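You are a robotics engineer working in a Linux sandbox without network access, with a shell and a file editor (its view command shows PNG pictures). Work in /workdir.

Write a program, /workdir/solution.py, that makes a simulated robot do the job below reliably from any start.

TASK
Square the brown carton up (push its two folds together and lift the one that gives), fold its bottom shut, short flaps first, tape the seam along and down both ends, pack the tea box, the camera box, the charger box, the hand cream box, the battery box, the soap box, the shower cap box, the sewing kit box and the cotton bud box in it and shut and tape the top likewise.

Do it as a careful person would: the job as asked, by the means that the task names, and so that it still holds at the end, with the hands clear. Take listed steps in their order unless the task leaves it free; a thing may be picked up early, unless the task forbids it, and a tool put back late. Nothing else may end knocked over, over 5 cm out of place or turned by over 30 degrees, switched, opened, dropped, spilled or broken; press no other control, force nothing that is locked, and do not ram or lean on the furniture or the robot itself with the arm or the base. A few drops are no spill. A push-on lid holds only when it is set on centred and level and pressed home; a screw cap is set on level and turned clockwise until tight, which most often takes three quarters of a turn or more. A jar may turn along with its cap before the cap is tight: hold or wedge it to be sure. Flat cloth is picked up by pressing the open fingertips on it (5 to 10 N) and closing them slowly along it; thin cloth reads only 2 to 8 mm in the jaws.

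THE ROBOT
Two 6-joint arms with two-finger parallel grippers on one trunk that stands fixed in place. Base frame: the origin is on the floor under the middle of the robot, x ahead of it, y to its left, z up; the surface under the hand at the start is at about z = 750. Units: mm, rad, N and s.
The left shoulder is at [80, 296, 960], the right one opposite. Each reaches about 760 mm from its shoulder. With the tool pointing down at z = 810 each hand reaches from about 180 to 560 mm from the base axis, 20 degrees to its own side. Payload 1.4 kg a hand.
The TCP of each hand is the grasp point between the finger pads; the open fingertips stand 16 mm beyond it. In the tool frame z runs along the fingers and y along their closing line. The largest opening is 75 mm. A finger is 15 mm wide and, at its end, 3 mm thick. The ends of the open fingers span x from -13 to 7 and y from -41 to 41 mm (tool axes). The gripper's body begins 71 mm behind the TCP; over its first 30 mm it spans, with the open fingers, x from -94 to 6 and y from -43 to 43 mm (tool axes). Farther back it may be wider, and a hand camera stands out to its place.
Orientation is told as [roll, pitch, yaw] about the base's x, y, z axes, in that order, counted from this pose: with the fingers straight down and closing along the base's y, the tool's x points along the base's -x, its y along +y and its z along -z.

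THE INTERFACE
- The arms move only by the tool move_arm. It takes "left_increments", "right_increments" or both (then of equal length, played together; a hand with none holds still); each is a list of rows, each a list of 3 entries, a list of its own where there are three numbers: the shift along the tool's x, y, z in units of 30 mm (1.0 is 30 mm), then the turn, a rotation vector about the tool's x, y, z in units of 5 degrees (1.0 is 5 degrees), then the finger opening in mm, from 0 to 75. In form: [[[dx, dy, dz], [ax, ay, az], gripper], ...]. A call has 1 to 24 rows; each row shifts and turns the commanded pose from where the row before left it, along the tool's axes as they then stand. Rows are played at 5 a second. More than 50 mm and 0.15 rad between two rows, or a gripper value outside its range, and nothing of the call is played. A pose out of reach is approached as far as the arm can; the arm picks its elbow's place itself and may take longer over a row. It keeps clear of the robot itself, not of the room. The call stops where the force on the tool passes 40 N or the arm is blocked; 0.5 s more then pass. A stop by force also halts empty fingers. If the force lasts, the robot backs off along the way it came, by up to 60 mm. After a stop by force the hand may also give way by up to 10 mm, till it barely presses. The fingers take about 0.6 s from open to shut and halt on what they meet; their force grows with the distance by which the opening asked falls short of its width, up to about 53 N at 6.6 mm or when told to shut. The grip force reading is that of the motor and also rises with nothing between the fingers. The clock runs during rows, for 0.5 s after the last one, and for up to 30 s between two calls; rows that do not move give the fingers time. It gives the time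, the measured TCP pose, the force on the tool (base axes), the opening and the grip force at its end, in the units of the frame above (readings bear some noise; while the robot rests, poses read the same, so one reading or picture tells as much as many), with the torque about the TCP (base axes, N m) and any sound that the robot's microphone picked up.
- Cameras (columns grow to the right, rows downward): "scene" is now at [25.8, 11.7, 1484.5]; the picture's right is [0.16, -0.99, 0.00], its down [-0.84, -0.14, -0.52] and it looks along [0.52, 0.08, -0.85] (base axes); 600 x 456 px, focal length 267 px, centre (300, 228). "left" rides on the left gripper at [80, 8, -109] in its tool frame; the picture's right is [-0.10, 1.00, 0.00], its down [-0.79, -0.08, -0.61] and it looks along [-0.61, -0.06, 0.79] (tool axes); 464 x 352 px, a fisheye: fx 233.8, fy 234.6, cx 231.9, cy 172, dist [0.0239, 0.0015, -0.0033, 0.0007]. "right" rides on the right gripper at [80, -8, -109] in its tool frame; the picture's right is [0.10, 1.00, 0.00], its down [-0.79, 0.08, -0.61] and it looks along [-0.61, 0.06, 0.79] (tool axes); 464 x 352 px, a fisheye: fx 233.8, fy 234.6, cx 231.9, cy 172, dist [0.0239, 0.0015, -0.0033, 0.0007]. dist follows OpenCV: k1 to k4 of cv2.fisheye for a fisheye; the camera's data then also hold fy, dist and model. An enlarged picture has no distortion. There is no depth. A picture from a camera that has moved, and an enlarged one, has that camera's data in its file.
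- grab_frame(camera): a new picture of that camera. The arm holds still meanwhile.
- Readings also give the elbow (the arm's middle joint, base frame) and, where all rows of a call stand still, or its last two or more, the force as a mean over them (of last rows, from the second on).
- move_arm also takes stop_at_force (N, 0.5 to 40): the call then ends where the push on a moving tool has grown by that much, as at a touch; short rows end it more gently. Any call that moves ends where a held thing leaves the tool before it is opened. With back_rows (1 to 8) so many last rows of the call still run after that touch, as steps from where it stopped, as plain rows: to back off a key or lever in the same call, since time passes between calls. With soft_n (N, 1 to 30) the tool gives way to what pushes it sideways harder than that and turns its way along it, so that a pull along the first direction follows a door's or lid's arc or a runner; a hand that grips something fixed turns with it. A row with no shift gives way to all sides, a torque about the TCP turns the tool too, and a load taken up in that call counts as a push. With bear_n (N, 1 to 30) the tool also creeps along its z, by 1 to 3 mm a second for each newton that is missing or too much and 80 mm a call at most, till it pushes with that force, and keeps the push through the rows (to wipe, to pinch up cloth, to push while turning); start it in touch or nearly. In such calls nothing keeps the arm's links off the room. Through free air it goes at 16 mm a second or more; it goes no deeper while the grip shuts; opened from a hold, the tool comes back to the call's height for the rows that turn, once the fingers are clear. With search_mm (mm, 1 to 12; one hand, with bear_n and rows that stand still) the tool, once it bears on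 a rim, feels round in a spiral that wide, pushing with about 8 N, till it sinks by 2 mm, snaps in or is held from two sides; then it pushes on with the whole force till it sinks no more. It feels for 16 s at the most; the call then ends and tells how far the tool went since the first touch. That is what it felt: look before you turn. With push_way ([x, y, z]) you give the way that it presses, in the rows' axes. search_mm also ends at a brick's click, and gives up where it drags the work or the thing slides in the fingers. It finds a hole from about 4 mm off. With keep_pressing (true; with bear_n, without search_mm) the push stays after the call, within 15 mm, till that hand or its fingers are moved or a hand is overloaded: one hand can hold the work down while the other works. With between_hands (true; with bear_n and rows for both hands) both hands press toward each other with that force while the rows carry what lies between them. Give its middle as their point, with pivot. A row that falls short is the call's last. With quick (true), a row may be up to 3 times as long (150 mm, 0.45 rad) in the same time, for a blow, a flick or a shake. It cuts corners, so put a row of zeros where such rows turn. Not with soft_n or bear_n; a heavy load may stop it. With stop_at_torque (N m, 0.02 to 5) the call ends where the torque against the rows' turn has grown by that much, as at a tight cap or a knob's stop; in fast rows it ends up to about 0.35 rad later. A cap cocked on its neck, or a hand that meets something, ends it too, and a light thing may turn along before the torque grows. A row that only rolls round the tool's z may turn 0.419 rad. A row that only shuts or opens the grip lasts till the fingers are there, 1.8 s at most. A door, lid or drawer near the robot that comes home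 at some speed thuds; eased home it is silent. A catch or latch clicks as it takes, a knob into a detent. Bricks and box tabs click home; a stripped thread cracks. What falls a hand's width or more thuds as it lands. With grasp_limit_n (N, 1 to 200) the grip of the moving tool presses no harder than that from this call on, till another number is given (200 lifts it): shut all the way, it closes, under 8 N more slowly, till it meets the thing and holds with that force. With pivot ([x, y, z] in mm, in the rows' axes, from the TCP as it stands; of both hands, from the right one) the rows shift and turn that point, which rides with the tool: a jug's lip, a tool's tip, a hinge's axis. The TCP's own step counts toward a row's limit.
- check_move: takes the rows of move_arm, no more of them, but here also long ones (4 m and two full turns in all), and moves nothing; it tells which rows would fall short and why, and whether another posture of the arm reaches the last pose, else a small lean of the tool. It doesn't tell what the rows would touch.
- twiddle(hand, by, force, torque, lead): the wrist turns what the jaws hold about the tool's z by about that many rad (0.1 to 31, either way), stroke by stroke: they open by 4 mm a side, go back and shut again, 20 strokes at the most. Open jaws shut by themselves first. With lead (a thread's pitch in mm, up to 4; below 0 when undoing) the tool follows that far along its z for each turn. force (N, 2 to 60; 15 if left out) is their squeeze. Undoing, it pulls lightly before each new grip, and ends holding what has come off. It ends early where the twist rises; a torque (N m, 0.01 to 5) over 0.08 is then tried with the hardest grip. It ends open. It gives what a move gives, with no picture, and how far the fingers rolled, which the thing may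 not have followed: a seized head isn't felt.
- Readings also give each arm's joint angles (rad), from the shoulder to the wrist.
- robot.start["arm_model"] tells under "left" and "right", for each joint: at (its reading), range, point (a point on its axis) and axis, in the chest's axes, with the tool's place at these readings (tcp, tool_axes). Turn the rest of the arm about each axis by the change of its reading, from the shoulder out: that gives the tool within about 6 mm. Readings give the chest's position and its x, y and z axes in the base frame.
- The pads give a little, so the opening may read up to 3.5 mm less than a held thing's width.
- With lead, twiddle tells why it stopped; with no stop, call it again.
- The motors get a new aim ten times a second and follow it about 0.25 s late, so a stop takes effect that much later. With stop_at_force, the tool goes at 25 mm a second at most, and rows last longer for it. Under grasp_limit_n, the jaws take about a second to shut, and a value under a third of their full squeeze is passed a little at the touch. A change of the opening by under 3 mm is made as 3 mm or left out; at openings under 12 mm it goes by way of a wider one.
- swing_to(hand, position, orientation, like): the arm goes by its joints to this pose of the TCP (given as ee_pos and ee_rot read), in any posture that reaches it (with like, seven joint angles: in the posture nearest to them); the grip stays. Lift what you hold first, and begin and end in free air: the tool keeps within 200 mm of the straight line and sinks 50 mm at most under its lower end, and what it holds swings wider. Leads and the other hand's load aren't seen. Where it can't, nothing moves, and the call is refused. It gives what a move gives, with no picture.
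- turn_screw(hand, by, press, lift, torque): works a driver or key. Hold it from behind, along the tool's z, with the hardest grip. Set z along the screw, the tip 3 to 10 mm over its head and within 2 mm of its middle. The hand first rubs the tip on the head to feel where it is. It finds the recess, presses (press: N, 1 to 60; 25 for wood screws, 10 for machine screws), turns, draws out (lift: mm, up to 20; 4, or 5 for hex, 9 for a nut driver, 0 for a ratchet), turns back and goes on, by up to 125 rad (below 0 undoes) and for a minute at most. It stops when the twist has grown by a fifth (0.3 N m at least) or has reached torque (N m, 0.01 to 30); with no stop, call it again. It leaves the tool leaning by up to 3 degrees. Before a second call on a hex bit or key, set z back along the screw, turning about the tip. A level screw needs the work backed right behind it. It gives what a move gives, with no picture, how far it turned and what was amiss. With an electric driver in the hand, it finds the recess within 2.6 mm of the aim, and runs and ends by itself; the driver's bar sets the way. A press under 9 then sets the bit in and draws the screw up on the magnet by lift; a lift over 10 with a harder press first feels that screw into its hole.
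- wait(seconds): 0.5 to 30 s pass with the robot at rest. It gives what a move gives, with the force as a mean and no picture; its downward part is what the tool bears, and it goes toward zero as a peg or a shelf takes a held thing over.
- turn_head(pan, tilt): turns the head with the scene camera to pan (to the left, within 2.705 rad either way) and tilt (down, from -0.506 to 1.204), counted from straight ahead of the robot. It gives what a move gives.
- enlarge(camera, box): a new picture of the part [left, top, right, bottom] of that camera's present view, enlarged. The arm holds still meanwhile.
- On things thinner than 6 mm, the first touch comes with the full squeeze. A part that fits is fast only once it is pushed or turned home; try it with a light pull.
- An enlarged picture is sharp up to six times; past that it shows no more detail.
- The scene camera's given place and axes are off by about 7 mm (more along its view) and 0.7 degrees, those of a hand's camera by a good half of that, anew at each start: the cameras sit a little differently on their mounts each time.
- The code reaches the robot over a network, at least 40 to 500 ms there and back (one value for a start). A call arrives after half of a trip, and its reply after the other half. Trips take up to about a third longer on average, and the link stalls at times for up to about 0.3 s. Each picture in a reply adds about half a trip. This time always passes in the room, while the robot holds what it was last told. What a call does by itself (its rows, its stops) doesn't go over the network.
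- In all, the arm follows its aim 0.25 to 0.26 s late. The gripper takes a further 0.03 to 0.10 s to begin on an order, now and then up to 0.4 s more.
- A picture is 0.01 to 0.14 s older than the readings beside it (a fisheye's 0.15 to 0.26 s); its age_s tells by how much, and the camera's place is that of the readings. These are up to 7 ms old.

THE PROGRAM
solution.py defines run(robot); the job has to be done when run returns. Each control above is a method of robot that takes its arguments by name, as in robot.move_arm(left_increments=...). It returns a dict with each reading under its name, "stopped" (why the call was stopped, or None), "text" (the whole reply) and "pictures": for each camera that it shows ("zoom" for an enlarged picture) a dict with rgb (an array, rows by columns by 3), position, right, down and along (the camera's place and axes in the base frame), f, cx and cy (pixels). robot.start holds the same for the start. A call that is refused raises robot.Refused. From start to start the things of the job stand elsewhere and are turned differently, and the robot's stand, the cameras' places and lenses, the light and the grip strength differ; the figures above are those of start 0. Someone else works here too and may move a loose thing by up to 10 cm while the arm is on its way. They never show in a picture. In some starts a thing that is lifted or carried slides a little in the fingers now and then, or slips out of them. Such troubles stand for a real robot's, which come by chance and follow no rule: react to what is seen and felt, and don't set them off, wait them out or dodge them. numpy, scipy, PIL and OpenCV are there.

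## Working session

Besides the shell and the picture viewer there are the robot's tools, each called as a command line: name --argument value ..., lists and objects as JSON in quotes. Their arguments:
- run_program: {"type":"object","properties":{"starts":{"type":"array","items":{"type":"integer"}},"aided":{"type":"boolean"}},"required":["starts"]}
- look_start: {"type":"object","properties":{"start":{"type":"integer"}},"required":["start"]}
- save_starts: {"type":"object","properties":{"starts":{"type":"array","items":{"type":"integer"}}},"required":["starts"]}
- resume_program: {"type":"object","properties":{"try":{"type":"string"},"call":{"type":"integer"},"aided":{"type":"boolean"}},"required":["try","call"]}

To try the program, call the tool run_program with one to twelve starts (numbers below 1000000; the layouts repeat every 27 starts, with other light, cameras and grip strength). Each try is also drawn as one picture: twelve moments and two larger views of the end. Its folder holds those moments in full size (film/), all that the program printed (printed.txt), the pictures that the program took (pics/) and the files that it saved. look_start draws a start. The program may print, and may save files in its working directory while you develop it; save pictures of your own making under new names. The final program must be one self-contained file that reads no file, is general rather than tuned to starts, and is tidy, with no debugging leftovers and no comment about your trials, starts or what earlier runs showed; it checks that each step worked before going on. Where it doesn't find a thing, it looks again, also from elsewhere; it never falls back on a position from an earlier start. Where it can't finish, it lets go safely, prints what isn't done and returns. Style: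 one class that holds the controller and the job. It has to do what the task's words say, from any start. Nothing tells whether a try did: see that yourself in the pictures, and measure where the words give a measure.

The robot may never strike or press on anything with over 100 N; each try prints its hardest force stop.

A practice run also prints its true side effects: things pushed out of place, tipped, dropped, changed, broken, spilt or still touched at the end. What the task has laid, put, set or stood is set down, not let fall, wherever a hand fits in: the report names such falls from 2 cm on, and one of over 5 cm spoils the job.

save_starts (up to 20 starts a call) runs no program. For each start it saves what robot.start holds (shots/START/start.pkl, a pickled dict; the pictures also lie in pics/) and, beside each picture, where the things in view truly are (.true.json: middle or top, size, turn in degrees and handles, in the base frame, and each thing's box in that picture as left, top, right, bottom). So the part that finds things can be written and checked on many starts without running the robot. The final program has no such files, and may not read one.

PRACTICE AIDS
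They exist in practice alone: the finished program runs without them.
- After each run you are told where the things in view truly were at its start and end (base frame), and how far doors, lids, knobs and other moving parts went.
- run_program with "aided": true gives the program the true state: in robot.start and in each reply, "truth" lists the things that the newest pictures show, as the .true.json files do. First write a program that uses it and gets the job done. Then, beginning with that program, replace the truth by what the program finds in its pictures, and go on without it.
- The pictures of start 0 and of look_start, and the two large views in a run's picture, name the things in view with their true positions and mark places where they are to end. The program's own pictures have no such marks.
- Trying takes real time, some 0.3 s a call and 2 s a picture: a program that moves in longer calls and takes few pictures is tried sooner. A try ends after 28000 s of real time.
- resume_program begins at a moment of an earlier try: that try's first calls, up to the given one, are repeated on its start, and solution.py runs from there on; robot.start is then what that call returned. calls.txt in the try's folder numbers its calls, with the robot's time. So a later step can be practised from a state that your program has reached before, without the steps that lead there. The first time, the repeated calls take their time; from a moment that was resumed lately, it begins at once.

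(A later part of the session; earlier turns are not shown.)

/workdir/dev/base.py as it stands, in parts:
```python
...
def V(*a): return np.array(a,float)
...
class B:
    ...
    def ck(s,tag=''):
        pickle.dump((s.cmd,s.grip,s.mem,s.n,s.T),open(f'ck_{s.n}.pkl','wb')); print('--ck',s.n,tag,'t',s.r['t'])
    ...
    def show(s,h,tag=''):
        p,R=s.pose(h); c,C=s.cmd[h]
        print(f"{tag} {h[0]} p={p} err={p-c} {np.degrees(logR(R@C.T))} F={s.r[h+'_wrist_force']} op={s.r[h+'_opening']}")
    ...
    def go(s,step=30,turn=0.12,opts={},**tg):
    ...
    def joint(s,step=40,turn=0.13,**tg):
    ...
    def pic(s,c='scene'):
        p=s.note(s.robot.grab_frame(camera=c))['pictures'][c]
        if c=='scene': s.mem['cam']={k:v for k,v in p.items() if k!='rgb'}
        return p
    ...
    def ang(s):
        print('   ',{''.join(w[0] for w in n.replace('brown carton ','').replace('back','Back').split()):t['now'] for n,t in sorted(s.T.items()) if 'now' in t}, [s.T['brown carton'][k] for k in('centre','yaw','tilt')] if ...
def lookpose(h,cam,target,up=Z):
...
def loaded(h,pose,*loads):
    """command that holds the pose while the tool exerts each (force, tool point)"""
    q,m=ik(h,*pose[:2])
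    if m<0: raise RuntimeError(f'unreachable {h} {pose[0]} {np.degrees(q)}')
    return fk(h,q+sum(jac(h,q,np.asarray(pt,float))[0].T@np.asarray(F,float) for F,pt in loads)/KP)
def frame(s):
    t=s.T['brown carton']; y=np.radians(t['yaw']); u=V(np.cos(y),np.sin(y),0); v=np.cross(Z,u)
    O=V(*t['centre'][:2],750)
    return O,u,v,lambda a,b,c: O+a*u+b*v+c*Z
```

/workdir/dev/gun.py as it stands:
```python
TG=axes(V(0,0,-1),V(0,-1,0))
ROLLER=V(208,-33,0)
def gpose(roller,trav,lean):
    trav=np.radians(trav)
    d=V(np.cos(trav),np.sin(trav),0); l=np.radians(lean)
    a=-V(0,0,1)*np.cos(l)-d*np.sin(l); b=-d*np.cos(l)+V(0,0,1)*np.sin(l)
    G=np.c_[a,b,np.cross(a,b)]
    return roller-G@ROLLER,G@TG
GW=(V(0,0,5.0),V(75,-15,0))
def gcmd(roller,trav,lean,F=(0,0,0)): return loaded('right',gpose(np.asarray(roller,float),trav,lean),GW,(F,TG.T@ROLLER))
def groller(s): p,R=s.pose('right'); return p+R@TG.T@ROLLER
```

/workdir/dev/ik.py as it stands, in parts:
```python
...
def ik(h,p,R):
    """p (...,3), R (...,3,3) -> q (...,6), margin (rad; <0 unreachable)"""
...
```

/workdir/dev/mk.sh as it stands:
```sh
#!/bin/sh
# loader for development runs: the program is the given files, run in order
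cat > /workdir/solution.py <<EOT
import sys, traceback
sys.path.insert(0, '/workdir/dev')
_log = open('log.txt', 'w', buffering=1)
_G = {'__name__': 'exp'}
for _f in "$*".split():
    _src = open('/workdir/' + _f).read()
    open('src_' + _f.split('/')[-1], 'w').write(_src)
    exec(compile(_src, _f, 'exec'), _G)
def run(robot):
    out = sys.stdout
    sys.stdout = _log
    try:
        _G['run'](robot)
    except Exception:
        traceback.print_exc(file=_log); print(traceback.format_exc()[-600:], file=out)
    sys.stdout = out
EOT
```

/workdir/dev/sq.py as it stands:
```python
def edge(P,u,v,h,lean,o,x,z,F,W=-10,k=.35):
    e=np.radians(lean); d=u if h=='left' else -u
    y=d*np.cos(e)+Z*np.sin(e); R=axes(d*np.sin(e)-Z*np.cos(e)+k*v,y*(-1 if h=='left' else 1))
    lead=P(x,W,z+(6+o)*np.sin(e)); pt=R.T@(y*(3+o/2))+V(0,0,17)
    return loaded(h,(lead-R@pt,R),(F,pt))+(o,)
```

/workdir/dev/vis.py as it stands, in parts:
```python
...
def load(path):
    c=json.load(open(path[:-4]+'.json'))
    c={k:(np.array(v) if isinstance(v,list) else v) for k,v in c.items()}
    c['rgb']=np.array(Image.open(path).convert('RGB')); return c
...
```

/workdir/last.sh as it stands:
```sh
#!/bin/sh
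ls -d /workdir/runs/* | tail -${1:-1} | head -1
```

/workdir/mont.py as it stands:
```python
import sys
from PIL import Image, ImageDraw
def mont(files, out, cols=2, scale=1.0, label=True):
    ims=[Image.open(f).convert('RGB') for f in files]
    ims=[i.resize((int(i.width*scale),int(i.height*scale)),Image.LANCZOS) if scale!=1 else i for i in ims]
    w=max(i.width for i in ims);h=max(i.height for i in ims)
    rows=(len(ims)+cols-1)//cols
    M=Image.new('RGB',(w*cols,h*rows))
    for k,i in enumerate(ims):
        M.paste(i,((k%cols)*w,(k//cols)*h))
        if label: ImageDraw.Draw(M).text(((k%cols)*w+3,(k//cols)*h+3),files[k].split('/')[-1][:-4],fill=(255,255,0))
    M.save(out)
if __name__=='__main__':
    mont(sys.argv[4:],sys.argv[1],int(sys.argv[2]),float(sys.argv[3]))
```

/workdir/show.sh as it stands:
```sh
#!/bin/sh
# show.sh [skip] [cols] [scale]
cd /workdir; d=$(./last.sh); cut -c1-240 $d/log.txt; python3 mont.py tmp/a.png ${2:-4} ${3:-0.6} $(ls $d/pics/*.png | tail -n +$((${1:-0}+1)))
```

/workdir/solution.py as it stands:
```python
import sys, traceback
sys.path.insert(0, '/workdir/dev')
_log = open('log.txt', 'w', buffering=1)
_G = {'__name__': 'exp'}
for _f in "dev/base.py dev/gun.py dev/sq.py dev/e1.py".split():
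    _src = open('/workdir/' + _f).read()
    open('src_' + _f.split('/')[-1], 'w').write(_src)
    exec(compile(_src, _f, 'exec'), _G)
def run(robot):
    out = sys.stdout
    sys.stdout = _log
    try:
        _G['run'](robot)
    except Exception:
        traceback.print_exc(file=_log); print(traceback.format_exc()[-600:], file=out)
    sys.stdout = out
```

resume_program --try "runs/019_start1" --call 8 --aided true

```text
start 1: the program ran to its end; ended at 54 s after 25 calls; force stops 1, the hardest at 40 N; side effects: none; picture: runs/025_start1/film.png
truly, at the start (base frame, mm): brown carton middle [470.0, -60.0, 752.0], turned -90.0 degrees; tea box middle [409.0, 318.0, 773.0], turned -147.0 degrees; brown carton inside top [425.0, -60.0, 838.0], turned -90.0 degrees; camera box middle [517.0, 304.0, 772.0], turned 94.0 degrees; charger box middle [616.0, 211.0, 767.0], turned -134.0 degrees; hand cream box middle [540.0, 130.0, 768.0], turned -87.0 degrees; battery box middle [711.0, -104.0, 764.0], turned -3.0 degrees; soap box middle [449.0, 214.0, 762.0], turned 11.0 degrees; shower cap box middle [713.0, 95.0, 762.0], turned -14.0 degrees; sewing kit box middle [340.0, 221.0, 760.0], turned 140.0 degrees; cotton bud box middle [660.0, -239.0, 761.0], turned 65.0 degrees; blue tape gun middle [488.0, -461.0, 779.0], turned 2.0 degrees; brown carton back bottom flap middle [376.0, -230.0, 762.0], turned to 0.0 degrees (shut 90.0, open 0.0); brown carton left bottom flap middle [380.0, -25.0, 759.0], turned to 0.0 degrees (shut 90.0, open 0.0); brown carton left wall middle [470.0, -25.0, 759.0], turned to 2.0 degrees (shut 90.0, open 0.0); brown carton front bottom flap middle [376.0, -60.0, 752.0], turned to 0.0 degrees (shut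 90.0, open 0.0)
truly, at the end (base frame, mm): brown carton middle [471.0, -95.0, 752.0], turned -90.0 degrees; tea box middle [409.0, 318.0, 773.0], turned -147.0 degrees; brown carton inside top [426.0, -95.0, 838.0], turned -90.0 degrees; camera box middle [517.0, 304.0, 772.0], turned 94.0 degrees; charger box middle [616.0, 211.0, 767.0], turned -134.0 degrees; hand cream box middle [540.0, 130.0, 768.0], turned -87.0 degrees; battery box middle [711.0, -104.0, 764.0], turned -3.0 degrees; soap box middle [449.0, 214.0, 762.0], turned 11.0 degrees; shower cap box middle [713.0, 95.0, 762.0], turned -14.0 degrees; sewing kit box middle [340.0, 221.0, 760.0], turned 140.0 degrees; cotton bud box middle [660.0, -239.0, 761.0], turned 65.0 degrees; brown carton right wall middle [471.0, -237.0, 836.0], turned to 76.7 degrees (shut 90.0, open 0.0); brown carton right bottom flap middle [381.0, -237.0, 836.0], turned to -0.0 degrees (shut 90.0, open 0.0); brown carton back wall middle [471.0, -134.0, 921.0], turned to 103.3 degrees (shut 90.0, open 0.0); brown carton back bottom flap middle [377.0, -134.0, 921.0], turned to 0.1 degrees (shut 90.0, open 0.0); brown carton right top flap middle [561.0, -237.0, 836.0], turned to -0.0 degrees (shut 90.0, open 0.0)
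truly, parts that move: brown carton back bottom flap turns from 90 (shut) to 0 (open) degrees: 0 at the start, 0 to 0.1 on the way, 0.1 at the end; brown carton left bottom flap turns from 90 (shut) to 0 (open) degrees: 0 at the start, 0 to 0 on the way, 0 at the end; brown carton left wall turns from 90 (shut) to 0 (open) degrees: 2 at the start, 2 to 112.9 on the way, 112.9 at the end; brown carton front bottom flap turns from 90 (shut) to 0 (open) degrees: 0 at the start, 0 to 0 on the way, 0 at the end; brown carton right wall turns from 90 (shut) to 0 (open) degrees: 2 at the start, 2 to 135 on the way, 76.7 at the end; brown carton right bottom flap turns from 90 (shut) to 0 (open) degrees: -0 at the start, -0 to -0 on the way, -0 at the end; brown carton back wall turns from 90 (shut) to 0 (open) degrees: 178 at the start, 45 to 178 on the way, 103.3 at the end; brown carton right top flap turns from 90 (shut) to 0 (open) degrees: -0 at the start, -0 to -0 on the way, -0 at the end
```

```bash
cd /workdir; ./show.sh 1 5 0.5
```

```text
STOP stopped in row 6 (left hand): the force on the tool passed its limit at 40 N (the readings are from after the stop); the commanded pose is now the measured one
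STOP stopped in row 6 (left hand): the force on the tool passed its limit at 40 N (the readings are from after the stop); the commanded pose is now the measured one
 l p=[443.1  86.3 761.3] err=[0. 0. 0.] [0. 0. 0.] F=[-0.3, 1.0, 0.8] op=0.0
 r p=[ 449.3 -362.7  770.8] err=[0. 0. 0.] [0. 0. 0.] F=[-1.8, 1.0, -0.8] op=9.5
[0. 0. 1.]
 r p=[ 447.  -351.9  791.7] err=[ 25.1 -60.8 -20.1] [-11.9  -7.7  -2. ] F=[2.2, -17.7, -1.2] op=8.7
 r p=[ 448.5 -345.3  825.6] err=[ 22.8 -49.6 -13.5] [-10.4  -6.4  -1.4] F=[-0.1, -13.1, 1.6] op=8.7
    {'Bbf': 0.0, 'Bw': 160.0, 'fbf': 0.0, 'lbf': 0.0, 'ltf': 0.0, 'lw': 20.1, 'rbf': -0.0, 'rw': 20.1} [[470.0, -54.0, 752.0], -91.0, 0]
 r p=[ 452.5 -311.6  882.6] err=[ 14.7 -31.4  -1.7] [-5.5 -4.  -1.7] F=[2.3, -9.5, 2.8] op=9.2
    {'Bw': 137.7, 'lbf': 0.0, 'lw': 42.4, 'rbf': -0.0, 'rw': 42.4} [[471.0, -54.0, 752.0], -91.0, 0]
 r p=[ 453.5 -240.6  927.9] err=[ 11.8 -12.6  18.6] [-0.8 -3.9 -1.3] F=[-1.9, -6.0, 7.6] op=9.5
    {'Bw': 109.7, 'lbf': 0.0, 'lw': 70.3, 'rbf': -0.0, 'rw': 70.3} [[472.0, -51.0, 752.0], -91.0, 0]
 r p=[ 454.  -175.3  937.7] err=[12.9  8.9 31.4] [ 3.9 -5.   0.4] F=[-1.4, -1.6, 7.7] op=9.8
    {'Bw': 86.2, 'lbf': 0.0, 'lw': 93.8, 'rbf': -0.0, 'rw': 93.8} [[472.0, -52.0, 753.0], -91.0, 0]
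--ck 22  t 32.9
 r p=[ 454.3 -121.5  925.4] err=[16.4 27.  39.7] [ 8.  -6.   1.6] F=[-1.0, 0.1, 8.6] op=10.1
    {'Bbf': 0.0, 'Bw': 67.1, 'lw': 112.9, 'rbf': -0.0, 'rtf': -0.0, 'rw': 112.9} [[472.0, -52.0, 752.0], -91.0, 0]
 r p=[455.  -94.3 890.8] err=[16.6 16.2 38.9] [ 6.4 -5.3  0.9] F=[-5.8, -4.2, 10.6] op=9.8
    {'Bbf': 0.1, 'Bw': 45.0, 'rbf': -0.0, 'rtf': -0.0, 'rw': 135.0} [[471.0, -84.0, 752.0], -90.0, 0]
--ck 27  t 38.8
    {'Bbf': 0.1, 'Bw': 72.9, 'rbf': -0.0, 'rtf': -0.0, 'rw': 107.1} [[471.0, -95.0, 752.0], -90.0, 0]
    {'Bbf': 0.1, 'Bw': 103.1, 'rbf': -0.0, 'rtf': -0.0, 'rw': 76.9} [[471.0, -95.0, 752.0], -90.0, 0]
    {'Bbf': 0.1, 'Bw': 103.3, 'rbf': -0.0, 'rtf': -0.0, 'rw': 76.7} [[471.0, -95.0, 752.0], -90.0, 0]
--ck 33  t 53.8
```

View /workdir/tmp/a.png

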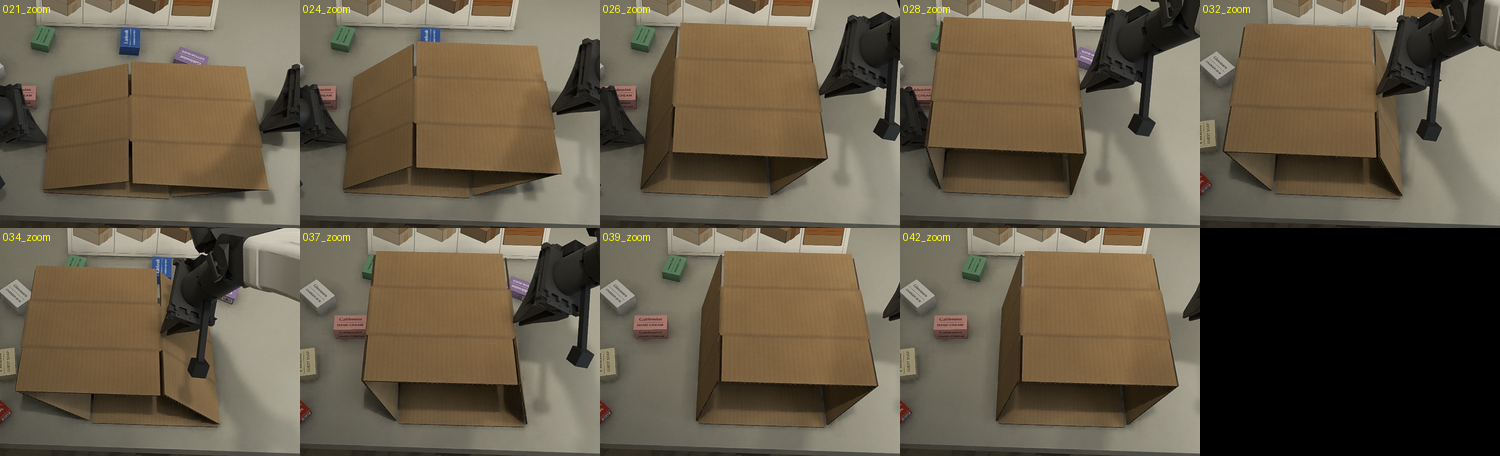

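```bash
cd /workdir
cat > tmp/t.py <<'E'
import sys; sys.path.insert(0,'dev')
from base import *
def sq(h,C,u,beta,phi,cam=1):
    d=u if h=='left' else -u; v=np.cross(Z,u); b,p=np.radians([beta,phi])
    w=v*np.cos(p)-Z*np.sin(p); z=d*np.cos(b)+w*np.sin(b); x=cam*(d*np.sin(b)-w*np.cos(b))
    R=np.c_[x,np.cross(z,x),z]; return C-d*122-17*z,R
for beta in (25,35,45):
  for p0 in (0,15):
    print('beta',beta,'p0',p0)
    for x in (320,360,400,440,480,520,560):
        row=[]
        for y,yaw in ((0,0),(-80,0),(-150,0),(-200,0),(-80,-15),(-80,15),(-200,-20)):
            a=np.radians(yaw-90); u=V(np.cos(a),np.sin(a),0)
            m=min(ik(h,*sq(h,V(x,y,z),u,beta,p0+ph))[1] for h in('left','right') for ph,z in ((0,850),(0,886),(45,930),(90,900),(90,820)))
            row.append(f'{m:5.2f}')
        print('  ',x,*row)
E
python3 tmp/t.py
```

```text
beta 25 p0 0
   320 -0.72 -0.65 -0.50 -0.57 -1.15 -1.05 -0.05
   360 -0.51 -0.46 -0.36 -0.50 -0.88 -0.81 -0.13
   400 -0.33 -0.30 -0.48 -0.58 -0.65 -0.69 -0.49
   440 -0.18 -0.15 -0.24 -0.72 -0.46 -0.89 -0.35
   480 -0.03 -0.01 -0.19 -0.91 -0.30 -1.23 -0.27
   520  0.11  0.13 -0.31 -1.22 -0.28 -0.58 -0.68
   560  0.25 -0.16 -0.44 -0.54 -0.69 -0.97 -1.09
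beta 25 p0 15
   320 -0.31 -0.41 -0.56 -0.73 -0.56 -0.88  0.07
   360 -0.11 -0.21 -0.47 -0.65 -0.41 -0.71  0.09
   400  0.05 -0.05 -0.39 -0.58 -0.25 -0.65  0.09
   440  0.19  0.04 -0.32 -0.51 -0.10 -0.60 -0.14
   480  0.32 -0.01 -0.32 -0.63 -0.32 -0.68 -0.55
   520  0.24 -0.20 -0.61 -0.69 -0.54 -0.75 -0.96
   560 -0.06 -0.43 -0.59 -0.70 -0.94 -1.14 -1.37
beta 35 p0 0
   320 -0.92 -0.82 -0.60 -0.45 -1.44 -1.14 -0.12
   360 -0.67 -0.60 -0.46 -0.38 -1.11 -0.91 -0.82
   400 -0.47 -0.42 -0.31 -0.46 -0.84 -0.70 -0.66
   440 -0.30 -0.26 -0.17 -0.26 -0.61 -0.52 -0.50
   480 -0.14 -0.11 -0.08 -0.21 -0.43 -0.44 -0.35
   520 -0.00  0.03 -0.09 -0.45 -0.26 -0.45 -0.70
   560  0.14  0.01 -0.32 -0.41 -0.64 -0.84 -1.10
beta 35 p0 15
   320 -0.49 -0.50 -0.37 -0.55 -1.00 -0.90  0.13
   360 -0.25 -0.28 -0.29 -0.46 -0.67 -0.65  0.14
   400 -0.07 -0.11 -0.22 -0.39 -0.42 -0.46  0.11
   440  0.09  0.05 -0.16 -0.32 -0.22 -0.43 -0.28
   480  0.23  0.03 -0.23 -0.49 -0.30 -0.59 -0.67
   520  0.16 -0.17 -0.53 -0.59 -0.59 -0.71 -1.07
   560 -0.20 -0.38 -0.50 -0.67 -0.99 -1.10 -1.46
beta 45 p0 0
   320 -1.13 -1.04 -0.80 -0.47 -1.49 -1.14 -1.23
   360 -0.84 -0.78 -0.61 -0.46 -1.36 -0.94 -1.05
   400 -0.61 -0.57 -0.45 -0.33 -1.04 -0.75 -0.85
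   440 -0.42 -0.39 -0.30 -0.20 -0.77 -0.57 -0.66
   480 -0.25 -0.23 -0.16 -0.14 -0.55 -0.41 -0.49
   520 -0.10 -0.09 -0.02 -0.23 -0.37 -0.35 -0.75
   560  0.04  0.05 -0.26 -0.32 -0.63 -0.73 -1.13
beta 45 p0 15
   320 -0.70 -0.56 -0.31 -0.43 -1.54 -0.79  0.11
   360 -0.39 -0.34 -0.19 -0.35 -0.98 -0.59  0.04
   400 -0.18 -0.16 -0.13 -0.28 -0.60 -0.40 -0.13
   440 -0.00 -0.00 -0.07 -0.22 -0.34 -0.36 -0.42
   480  0.14  0.03 -0.18 -0.41 -0.30 -0.52 -0.80
   520  0.06 -0.19 -0.47 -0.53 -0.66 -0.70 -1.18
   560 -0.23 -0.36 -0.48 -0.66 -1.05 -1.09 -1.56
```

```bash
cd /workdir; cat > tmp/t.py <<'E'
import sys; sys.path.insert(0,'dev')
from base import *
def sq(h,C,u,beta,phi,cam=1):
    d=u if h=='left' else -u; v=np.cross(Z,u); b,p=np.radians([beta,phi])
    w=v*np.cos(p)-Z*np.sin(p); z=d*np.cos(b)+w*np.sin(b); x=cam*(d*np.sin(b)-w*np.cos(b))
    R=np.c_[x,np.cross(z,x),z]; return C-d*122-17*z,R
for cam in (1,-1):
 for beta in (25,40):
  for z in (850,920):
    print('cam',cam,'beta',beta,'z',z)
    for x in (320,380,440,500,560):
        row=[]
        for y,yaw in ((0,0),(-60,0),(-120,0),(-180,0),(-60,-15),(-60,15),(-200,-30)):
            a=np.radians(yaw-90); u=V(np.cos(a),np.sin(a),0)
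            ok=[ph for ph in range(-40,150,5) if min(ik(h,*sq(h,V(x,y,z),u,beta,ph,cam))[1] for h in('left','right'))>.06]
            row.append(f'{ok[0]:4d}..{ok[-1]:3d}' if ok else '     -   ')
        print('  ',x,*row)
E
python3 tmp/t.py
```

```text
cam 1 beta 25 z 850
   320   30..145   40..145      -         -      50..135      -       0..110
   380   20..145   25..130   30.. 50   25.. 35   35..120      -      15.. 85
   440   10..130   15..120   15.. 55   10.. 40   25..105   40.. 40   20.. 50
   500    5..120    5..105    0.. 60   15.. 45   20.. 80   25.. 40      -   
   560   -5..100   -5.. 90   -5.. 70   15.. 50    5.. 45   15.. 15      -   
cam 1 beta 25 z 920
   320   15..140   20.. 80   20.. 40   30.. 35   45..125      -       5..105
   380   10..130   10..115   15.. 50   20.. 35   20..110   30.. 35   10.. 80
   440    5..120    5..105   10.. 55   15.. 40   15.. 95   20.. 40   10.. 50
   500   -5..110    0.. 95    0.. 60   15.. 45    5.. 75   15.. 40   10.. 10
   560  -15..100  -10.. 85   -5.. 70   15.. 45   -5.. 45   15.. 15      -   
cam 1 beta 40 z 850
   320   35..145   35..140   35.. 40   30.. 35   65..130      -      25..105
   380   25..135   30..125   25.. 50   20.. 40   40..115      -      40.. 85
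   440   20..125   20..115   20.. 65   15.. 45   30..105   30.. 40   30.. 65
   500   10..115   10..105   10.. 85    5.. 50   20.. 85   20.. 45   25.. 40
   560    0..100    0.. 95    0.. 85    0.. 60   15.. 65   10.. 45      -   
cam 1 beta 40 z 920
   320   30..135   20..125   20.. 40   15.. 35   50..120      -      10..100
   380   15..125   15..115   15.. 50   10.. 40   35..110   20.. 35   30.. 85
   440   10..115   10..105    5.. 65    5.. 45   15.. 95   15.. 40   15.. 60
   500    0..105    0..100    0.. 85    0.. 50   10.. 80   10.. 45   15.. 40
   560   -5.. 95   -5.. 90   -5.. 80   -5.. 60    5.. 60    0.. 45      -   
cam -1 beta 25 z 850
   320   50..145   40..130      -         -      70..125      -      10.. 10
   380   30..135   35..120      -         -      55..110      -      50.. 85
   440   25..125   25..110      -         -      35..100      -      35.. 70
   500   15..110   15..100   15.. 15      -      25.. 85      -      30.. 50
   560    5.. 95    5.. 90    5.. 25      -      20.. 65      -      25.. 25
cam -1 beta 25 z 920
   320   40..135   35..115      -         -      55..115      -       0.. 10
   380   15..125   20..110      -         -      40..105      -      35.. 80
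   440   10..115   10..100      -         -      20.. 95      -      30.. 65
   500    5..105    5.. 95    5.. 15      -      15.. 80      -      15.. 45
   560    0.. 90    0.. 85    0.. 25      -       5.. 60      -      10.. 25
cam -1 beta 40 z 850
   320   50..135   50..130   65..120      -      65..120   70..110   60..100
   380   30..130   30..120   25..115  105..105   50..110   30..100   55.. 85
   440   25..120   25..110   20..105   15.. 95   30..100   25.. 95   45.. 70
   500   20..105   15..105   15.. 95   10.. 90   25.. 85   20.. 85   30.. 60
   560   10.. 95   10.. 90   10.. 85    5.. 80   20.. 70   15.. 70   25.. 40
cam -1 beta 40 z 920
   320   35..125   35..115   65..105      -      45..110   25..100   40.. 95
   380   20..120   25..110   20..100      -      40..105   15.. 90   40.. 80
   440   15..110   10..105   10.. 95    5.. 15   20.. 95   15.. 85   35.. 70
   500   10..100   10.. 95    5.. 90    5.. 80   15.. 80   10.. 75   15.. 55
   560    0.. 90    5.. 85    0.. 80    0.. 75   10.. 65    5.. 65   10.. 40
```

```bash
cd /workdir; cat >> dev/sq.py <<'E'
def sq(h,C,u,beta,phi,F=0,half=122,cam=-1,o=50):
    d=u if h=='left' else -u; v=np.cross(Z,u); b,p=np.radians([beta,phi])
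    w=v*np.cos(p)-Z*np.sin(p); z=d*np.cos(b)+w*np.sin(b); x=cam*(d*np.sin(b)-w*np.cos(b))
    R=np.c_[x,np.cross(z,x),z]; return loaded(h,(C-d*half-19*z,R),(F*d,V(0,0,17)))+(o,)
def both(*a,**k): return {h:sq(h,*a,**k) for h in('left','right')}
def seq(L): return {h:[w[h] for w in L] for h in L[0]}
def turn(s,C0,u,C1,p0,p1,b=33,F=7,lift=70):
    s.joint(**both(C0+V(0,0,130),u,b,(p0+45)/2,half=200))
    s.go(**both(C0,u,b,p0,half=170))
    s.go(step=10,**both(C0,u,b,p0,F))
    s.show('left'); s.show('right'); s.pic(); s.ang()
    L=[]
    for k in np.linspace(0,1,9)[1:]:
        L.append(both(C0+(C1-C0)*k+Z*lift*np.sin(np.pi*k)**.6,u,b,p0+(p1-p0)*np.clip(k*1.25-.125,0,1),F))
    s.go(step=15,**seq(L[:4])); s.show('left'); s.show('right'); s.pic(); s.ang()
    s.go(step=15,**seq(L[4:])); s.show('left'); s.show('right'); s.pic(); s.ang()
    s.go(step=10,**both(C1,u,b,p1,half=150)); s.pic(); s.ang()
E
cat > dev/e1.py <<'E'
def run(robot):
    s=B(robot,(25,33)); s.pic()
    O,u,v,P=frame(s)
    turn(s,P(20,0,100),u,V(440,-70,884),18,105); s.ck()
E
dev/mk.sh dev/base.py dev/gun.py dev/sq.py dev/e1.py
```

```text
(no output)
```

resume_program --try "runs/025_start1" --call 33 --aided true

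```text
start 1: the program ran to its end; ended at 54 s after 1 calls; force stops 1, the hardest at 40 N; side effects: none; picture: runs/026_start1/film.png
truly, at the start (base frame, mm): brown carton middle [470.0, -60.0, 752.0], turned -90.0 degrees; tea box middle [409.0, 318.0, 773.0], turned -147.0 degrees; brown carton inside top [425.0, -60.0, 838.0], turned -90.0 degrees; camera box middle [517.0, 304.0, 772.0], turned 94.0 degrees; charger box middle [616.0, 211.0, 767.0], turned -134.0 degrees; hand cream box middle [540.0, 130.0, 768.0], turned -87.0 degrees; battery box middle [711.0, -104.0, 764.0], turned -3.0 degrees; soap box middle [449.0, 214.0, 762.0], turned 11.0 degrees; shower cap box middle [713.0, 95.0, 762.0], turned -14.0 degrees; sewing kit box middle [340.0, 221.0, 760.0], turned 140.0 degrees; cotton bud box middle [660.0, -239.0, 761.0], turned 65.0 degrees; blue tape gun middle [488.0, -461.0, 779.0], turned 2.0 degrees; brown carton back bottom flap middle [376.0, -230.0, 762.0], turned to 0.0 degrees (shut 90.0, open 0.0); brown carton left bottom flap middle [380.0, -25.0, 759.0], turned to 0.0 degrees (shut 90.0, open 0.0); brown carton left wall middle [470.0, -25.0, 759.0], turned to 2.0 degrees (shut 90.0, open 0.0); brown carton front bottom flap middle [376.0, -60.0, 752.0], turned to 0.0 degrees (shut 90.0, open 0.0)
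truly, at the end (base frame, mm): brown carton middle [471.0, -95.0, 752.0], turned -90.0 degrees; tea box middle [409.0, 318.0, 773.0], turned -147.0 degrees; brown carton inside top [426.0, -95.0, 838.0], turned -90.0 degrees; camera box middle [517.0, 304.0, 772.0], turned 94.0 degrees; charger box middle [616.0, 211.0, 767.0], turned -134.0 degrees; hand cream box middle [540.0, 130.0, 768.0], turned -87.0 degrees; battery box middle [711.0, -104.0, 764.0], turned -3.0 degrees; soap box middle [449.0, 214.0, 762.0], turned 11.0 degrees; shower cap box middle [713.0, 95.0, 762.0], turned -14.0 degrees; sewing kit box middle [340.0, 221.0, 760.0], turned 140.0 degrees; cotton bud box middle [660.0, -239.0, 761.0], turned 65.0 degrees; brown carton right wall middle [471.0, -237.0, 836.0], turned to 76.7 degrees (shut 90.0, open 0.0); brown carton right bottom flap middle [381.0, -237.0, 836.0], turned to -0.0 degrees (shut 90.0, open 0.0); brown carton back wall middle [471.0, -134.0, 921.0], turned to 103.3 degrees (shut 90.0, open 0.0); brown carton back bottom flap middle [377.0, -134.0, 921.0], turned to 0.1 degrees (shut 90.0, open 0.0); brown carton right top flap middle [561.0, -237.0, 836.0], turned to -0.0 degrees (shut 90.0, open 0.0)
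truly, parts that move: brown carton back bottom flap turns from 90 (shut) to 0 (open) degrees: 0 at the start, 0 to 0.1 on the way, 0.1 at the end; brown carton left bottom flap turns from 90 (shut) to 0 (open) degrees: 0 at the start, 0 to 0 on the way, 0 at the end; brown carton left wall turns from 90 (shut) to 0 (open) degrees: 2 at the start, 2 to 112.9 on the way, 112.9 at the end; brown carton front bottom flap turns from 90 (shut) to 0 (open) degrees: 0 at the start, 0 to 0 on the way, 0 at the end; brown carton right wall turns from 90 (shut) to 0 (open) degrees: 2 at the start, 2 to 135 on the way, 76.7 at the end; brown carton right bottom flap turns from 90 (shut) to 0 (open) degrees: -0 at the start, -0 to -0 on the way, -0 at the end; brown carton back wall turns from 90 (shut) to 0 (open) degrees: 178 at the start, 45 to 178 on the way, 103.3 at the end; brown carton right top flap turns from 90 (shut) to 0 (open) degrees: -0 at the start, -0 to -0 on the way, -0 at the end
Traceback (most recent call last):
  File "solution.py", line 13, in run
    _G['run'](robot)
    ~~~~~~~~~^^^^^^^
  File "dev/e1.py", line 4, in run
  File "dev/sq.py", line 13, in turn
  File "dev/sq.py", line 10, in both
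  File "dev/sq.py", line 9, in sq
  File "dev/base.py", line 133, in loaded
RuntimeError: unreachable right [ 462.2 -330.9  985.4] [ -26.5   13.6  111.4   46.8   16.7 -144.3]
```

```bash
cd /workdir; ./show.sh 1 4 0.6
```

```text
Traceback (most recent call last):
  File "solution.py", line 13, in run
    _G['run'](robot)
    ~~~~~~~~~^^^^^^^
  File "dev/e1.py", line 4, in run
  File "dev/sq.py", line 13, in turn
  File "dev/sq.py", line 10, in both
  File "dev/sq.py", line 9, in sq
  File "dev/base.py", line 133, in loaded
RuntimeError: unreachable right [ 462.2 -330.9  985.4] [ -26.5   13.6  111.4   46.8   16.7 -144.3]
```

View /workdir/tmp/a.png

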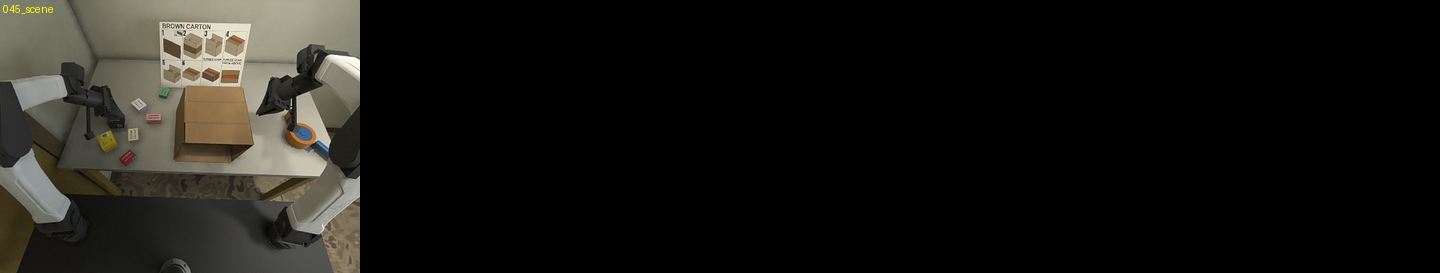

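```bash
cd /workdir; cat > dry.py <<'E'
"""kinematic dry run of the loader's files (no physics): finds unreachable poses"""
import sys,os,re,pickle,numpy as np
sys.path.insert(0,'/workdir/dev'); os.makedirs('/workdir/tmp/dry',exist_ok=True); os.chdir('/workdir/tmp/dry')
G={'__name__':'exp'}
for f in re.search(r'in "(.*)"\.split',open('/workdir/solution.py').read()).group(1).split(): exec(compile(open('/workdir/'+f).read(),f,'exec'),G)
class R:
    start=pickle.load(open(f'/workdir/shots/{sys.argv[1] if len(sys.argv)>1 else 1}/start.pkl','rb'))
    def __getattr__(s,n): return lambda **k: dict(s.start,stopped=None,text='',truth=[],pictures=dict(s.start['pictures'],zoom=s.start['pictures']['scene']))
B=G['B']; B.pose=lambda s,h: s.cmd[h] if h in s.cmd else (np.array(s.r[h+'_ee_pos']),G['rpy'](*s.r[h+'_ee_rot']))
B.show=B.ang=B.ck=B.truth=lambda *a,**k:None
G['run'](R()); print('dry ok')
E
python3 - <<'E'
s=open('dev/base.py').read()
s=s.replace("s.T={k:v for k,v in s.T.items() if 'carton' not in k}","s.T={k:v for k,v in s.T.items() if 'carton ' not in k}")
open('dev/base.py','w').write(s)
s=open('dev/sq.py').read()
s=s.replace("""    d=u if h=='left' else -u; v=np.cross(Z,u); b,p=np.radians([beta,phi])
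    w=v*np.cos(p)-Z*np.sin(p); z=d*np.cos(b)+w*np.sin(b); x=cam*(d*np.sin(b)-w*np.cos(b))
    R=np.c_[x,np.cross(z,x),z]; return loaded(h,(C-d*half-19*z,R),(F*d,V(0,0,17)))+(o,)
""","""    d=u if h=='left' else -u; v=np.cross(Z,u); p=np.radians(phi); c=[]
    for b in np.radians(np.arange(beta[0],beta[1]+1,2)):
        w=v*np.cos(p)-Z*np.sin(p); z=d*np.cos(b)+w*np.sin(b); x=cam*(d*np.sin(b)-w*np.cos(b))
        R=np.c_[x,np.cross(z,x),z]; c.append((C-d*half-19*z,R))
    best=max(c,key=lambda w:min(.25,ik(h,*w)[1]))
    return loaded(h,best,(F*d,V(0,0,17)))+(o,)
""").replace("b=33","b=(33,41)").replace("s.joint(**both(C0+V(0,0,130),u,b,(p0+45)/2,half=200))","s.joint(**both(C0+V(0,0,100),u,(45,65),(p0+45)/2,half=180))").replace("s.go(**both(C0,u,b,p0,half=170))","s.go(**both(C0,u,(41,50),p0,half=155))")
open('dev/sq.py','w').write(s)
E
cat > dev/e1.py <<'E'
def run(robot):
    s=B(robot,(25,33)); s.pic()
    u=V(0,-1,0)
    turn(s,V(471,-115,850),u,V(440,-70,884),20,105); s.ck()
E
python3 dry.py 2>&1 | tail -3
```

```text
dry ok
```

resume_program --try "runs/025_start1" --call 33 --aided true

```text
start 1: the program ran to its end; ended at 69 s after 11 calls; force stops 0; side effects: none; picture: runs/027_start1/film.png
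truly, at the start (base frame, mm): brown carton middle [470.0, -60.0, 752.0], turned -90.0 degrees; tea box middle [409.0, 318.0, 773.0], turned -147.0 degrees; brown carton inside top [425.0, -60.0, 838.0], turned -90.0 degrees; camera box middle [517.0, 304.0, 772.0], turned 94.0 degrees; charger box middle [616.0, 211.0, 767.0], turned -134.0 degrees; hand cream box middle [540.0, 130.0, 768.0], turned -87.0 degrees; battery box middle [711.0, -104.0, 764.0], turned -3.0 degrees; soap box middle [449.0, 214.0, 762.0], turned 11.0 degrees; shower cap box middle [713.0, 95.0, 762.0], turned -14.0 degrees; sewing kit box middle [340.0, 221.0, 760.0], turned 140.0 degrees; cotton bud box middle [660.0, -239.0, 761.0], turned 65.0 degrees; blue tape gun middle [488.0, -461.0, 779.0], turned 2.0 degrees; brown carton back bottom flap middle [376.0, -230.0, 762.0], turned to 0.0 degrees (shut 90.0, open 0.0); brown carton left bottom flap middle [380.0, -25.0, 759.0], turned to 0.0 degrees (shut 90.0, open 0.0); brown carton left wall middle [470.0, -25.0, 759.0], turned to 2.0 degrees (shut 90.0, open 0.0); brown carton front bottom flap middle [376.0, -60.0, 752.0], turned to 0.0 degrees (shut 90.0, open 0.0)
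truly, at the end (base frame, mm): brown carton middle [473.0, -24.0, 752.0], turned -91.0 degrees; tea box middle [409.0, 318.0, 773.0], turned -147.0 degrees; brown carton inside top [429.0, -23.0, 838.0], turned -91.0 degrees; camera box middle [517.0, 304.0, 772.0], turned 94.0 degrees; charger box middle [616.0, 211.0, 767.0], turned -134.0 degrees; hand cream box middle [541.0, 135.0, 768.0], turned -90.0 degrees; battery box middle [711.0, -104.0, 764.0], turned -3.0 degrees; soap box middle [449.0, 214.0, 762.0], turned 11.0 degrees; shower cap box middle [713.0, 95.0, 762.0], turned -14.0 degrees; sewing kit box middle [340.0, 221.0, 760.0], turned 140.0 degrees; cotton bud box middle [660.0, -239.0, 761.0], turned 65.0 degrees; brown carton back wall middle [472.0, -146.0, 874.0], turned to 136.0 degrees (shut 90.0, open 0.0); brown carton right wall middle [472.0, -206.0, 811.0], turned to 44.0 degrees (shut 90.0, open 0.0); brown carton left wall middle [474.0, 36.0, 814.0], turned to 44.0 degrees (shut 90.0, open 0.0); brown carton back bottom flap middle [379.0, -145.0, 874.0], turned to -0.4 degrees (shut 90.0, open 0.0); brown carton right bottom flap middle [382.0, -205.0, 812.0], turned to 1.3 degrees (shut 90.0, open 0.0)
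truly, parts that move: brown carton back bottom flap turns from 90 (shut) to 0 (open) degrees: 0 at the start, -0.5 to 0.1 on the way, -0.4 at the end; brown carton left bottom flap turns from 90 (shut) to 0 (open) degrees: 0 at the start, 0 to 0.4 on the way, 0.4 at the end; brown carton left wall turns from 90 (shut) to 0 (open) degrees: 2 at the start, 2 to 87.4 on the way, 44 at the end; brown carton front bottom flap turns from 90 (shut) to 0 (open) degrees: 0 at the start, 0 to 0 on the way, 0 at the end; brown carton right wall turns from 90 (shut) to 0 (open) degrees: 76.7 at the start, 44 to 87.4 on the way, 44 at the end; brown carton right bottom flap turns from 90 (shut) to 0 (open) degrees: -0 at the start, -0 to 1.3 on the way, 1.3 at the end; brown carton back wall turns from 90 (shut) to 0 (open) degrees: 103.3 at the start, 103.3 to 136 on the way, 136 at the end; brown carton right top flap turns from 90 (shut) to 0 (open) degrees: -0 at the start, -0 to -0 on the way, -0 at the end
```

```bash
cd /workdir; ./show.sh 1 4 0.6
```

```text
 l p=[454.5  18.5 859.6] err=[11.7 29.1 -8.8] [2.6 0.5 8. ] F=[-5.2, 9.3, 3.2] op=50.1
 r p=[ 463.  -255.5  859.8] err=[ 16.6 -28.3   3.3] [-2.9 -2.1 -7.4] F=[-0.6, -8.7, 1.6] op=49.8
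    {'Bbf': 0.1, 'Btf': 0.0, 'Bw': 103.3, 'lbf': 0.0, 'ltf': -0.0, 'lw': 87.4, 'rbf': 0.5, 'rtf': -0.0, 'rw': 87.4} [[479.0, -114.0, 752.0], -90.0, 0]
 l p=[438.7  19.2 955.2] err=[-1.2 -0.2 -7. ] [ 1.  -0.1  0.1] F=[-0.9, 0.0, -2.0] op=50.4
 r p=[ 437.9 -205.7  955.8] err=[-3.6 -1.2 -0.2] [ 0.  -0.3 -0.2] F=[-5.6, 3.2, -2.0] op=49.6
    {'Bbf': -0.5, 'Bw': 111.4, 'lw': 68.6, 'rbf': 1.3, 'rw': 68.6} [[473.0, -24.0, 752.0], -91.0, 0]
 l p=[437.2  41.4 908.5] err=[-1.6 -2.5  1.2] [0.8 0.2 0.1] F=[3.3, -0.3, 1.3] op=50.4
 r p=[ 442.4 -177.   915.5] err=[0.2 1.9 8.7] [ 0.8 -1.3  0.1] F=[3.4, -1.8, 1.7] op=49.6
    {'Bbf': -0.5, 'Bw': 128.9, 'lbf': 0.4, 'lw': 51.1, 'rw': 51.1} [[473.0, -24.0, 752.0], -91.0, 0]
    {'Bbf': -0.4, 'Bw': 136.0, 'lw': 44.0, 'rbf': 1.3, 'rw': 44.0} [[473.0, -24.0, 752.0], -91.0, 0]
--ck 44  t 69.2
```

View /workdir/tmp/a.png

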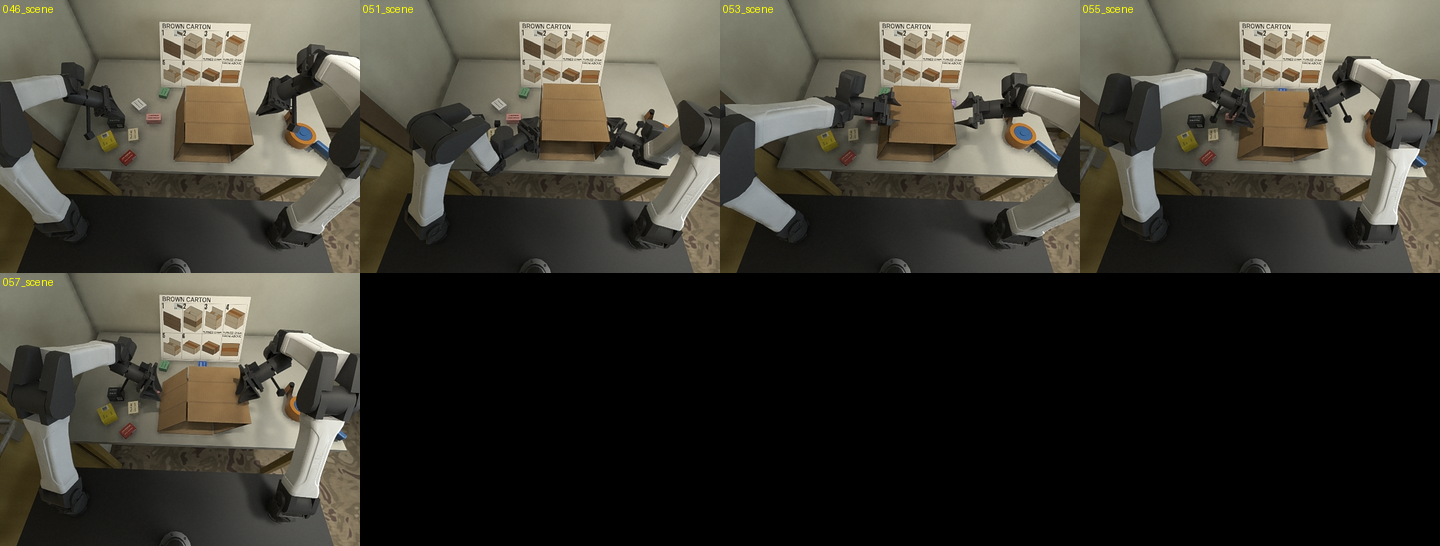

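```bash
cd /workdir; cat runs/027_start1/calls.txt | tail -12; ls runs/027_start1/film
```

```text
33 53.9 s enlarge
34 54.0 s grab_frame
35 58.4 s move_arm
36 60.1 s move_arm
37 62.1 s move_arm
38 62.2 s grab_frame
39 64.6 s move_arm
40 64.7 s grab_frame
41 67.3 s move_arm
42 67.3 s grab_frame
43 69.2 s move_arm
44 69.2 s grab_frame
00_54s.png
01_54s.png
02_54s.png
03_60s.png
04_62s.png
05_62s.png
06_65s.png
07_65s.png
08_67s.png
09_69s.png
10_69s.png
11_69s.png
```

View /workdir/runs/027_start1/film.png

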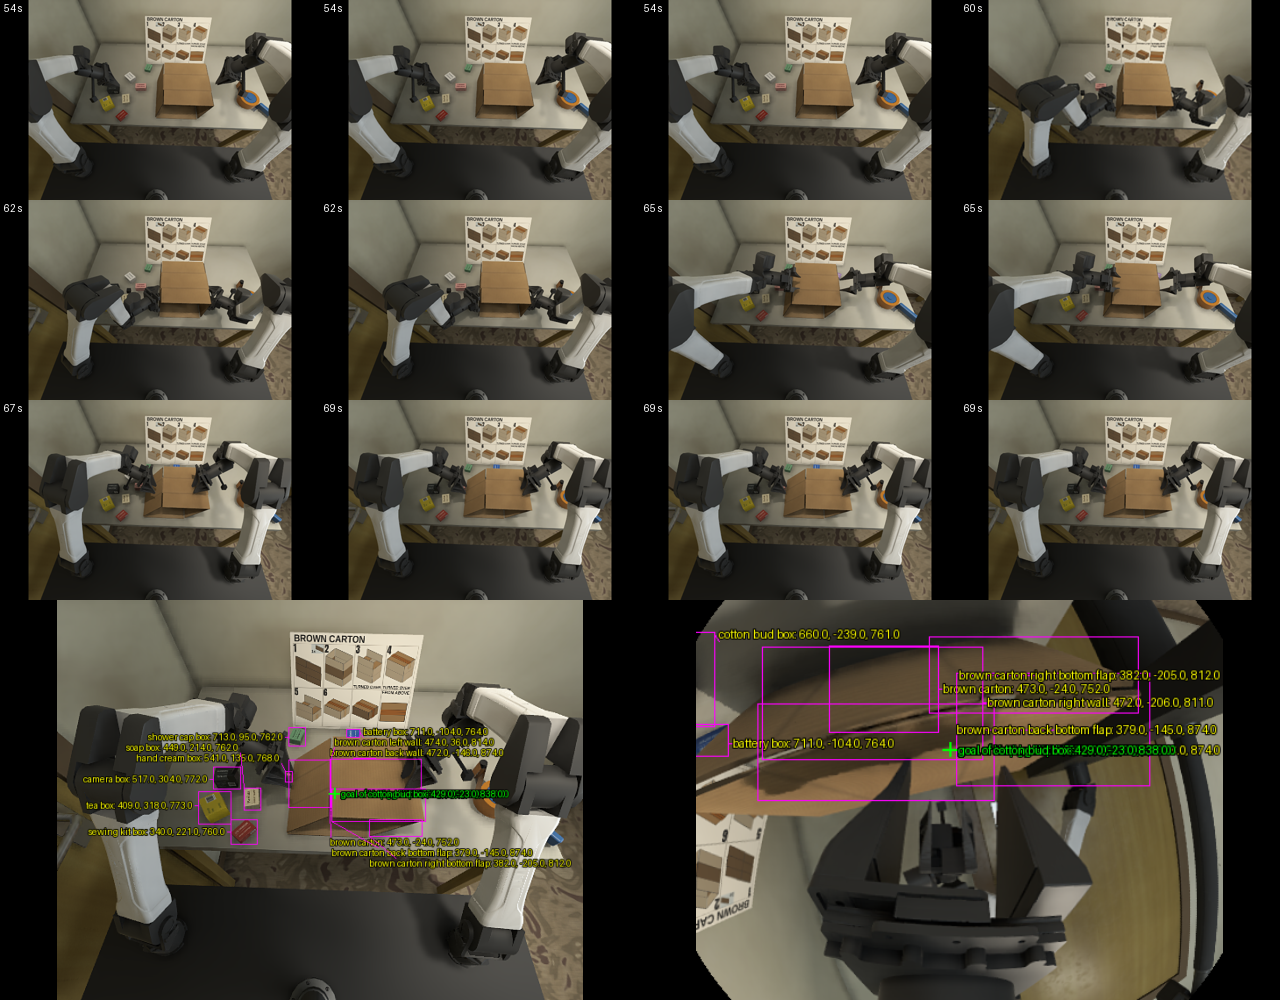

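```bash
cd /workdir
python3 - <<'E'
s=open('dev/sq.py').read()
a=s.index("    s.go(step=15,**seq(L[:4]))"); b=s.index("    s.go(step=10,**both(C1,u,b,p1,half=150))")
s=s[:a]+"""    for w in L:
        s.go(step=10,**w); s.show('left'); s.show('right'); s.zo(C0,100); s.ang()
"""+s[b:]
open('dev/sq.py','w').write(s)
E
python3 dry.py 2>&1 | tail -3
```

```text
dry ok
```

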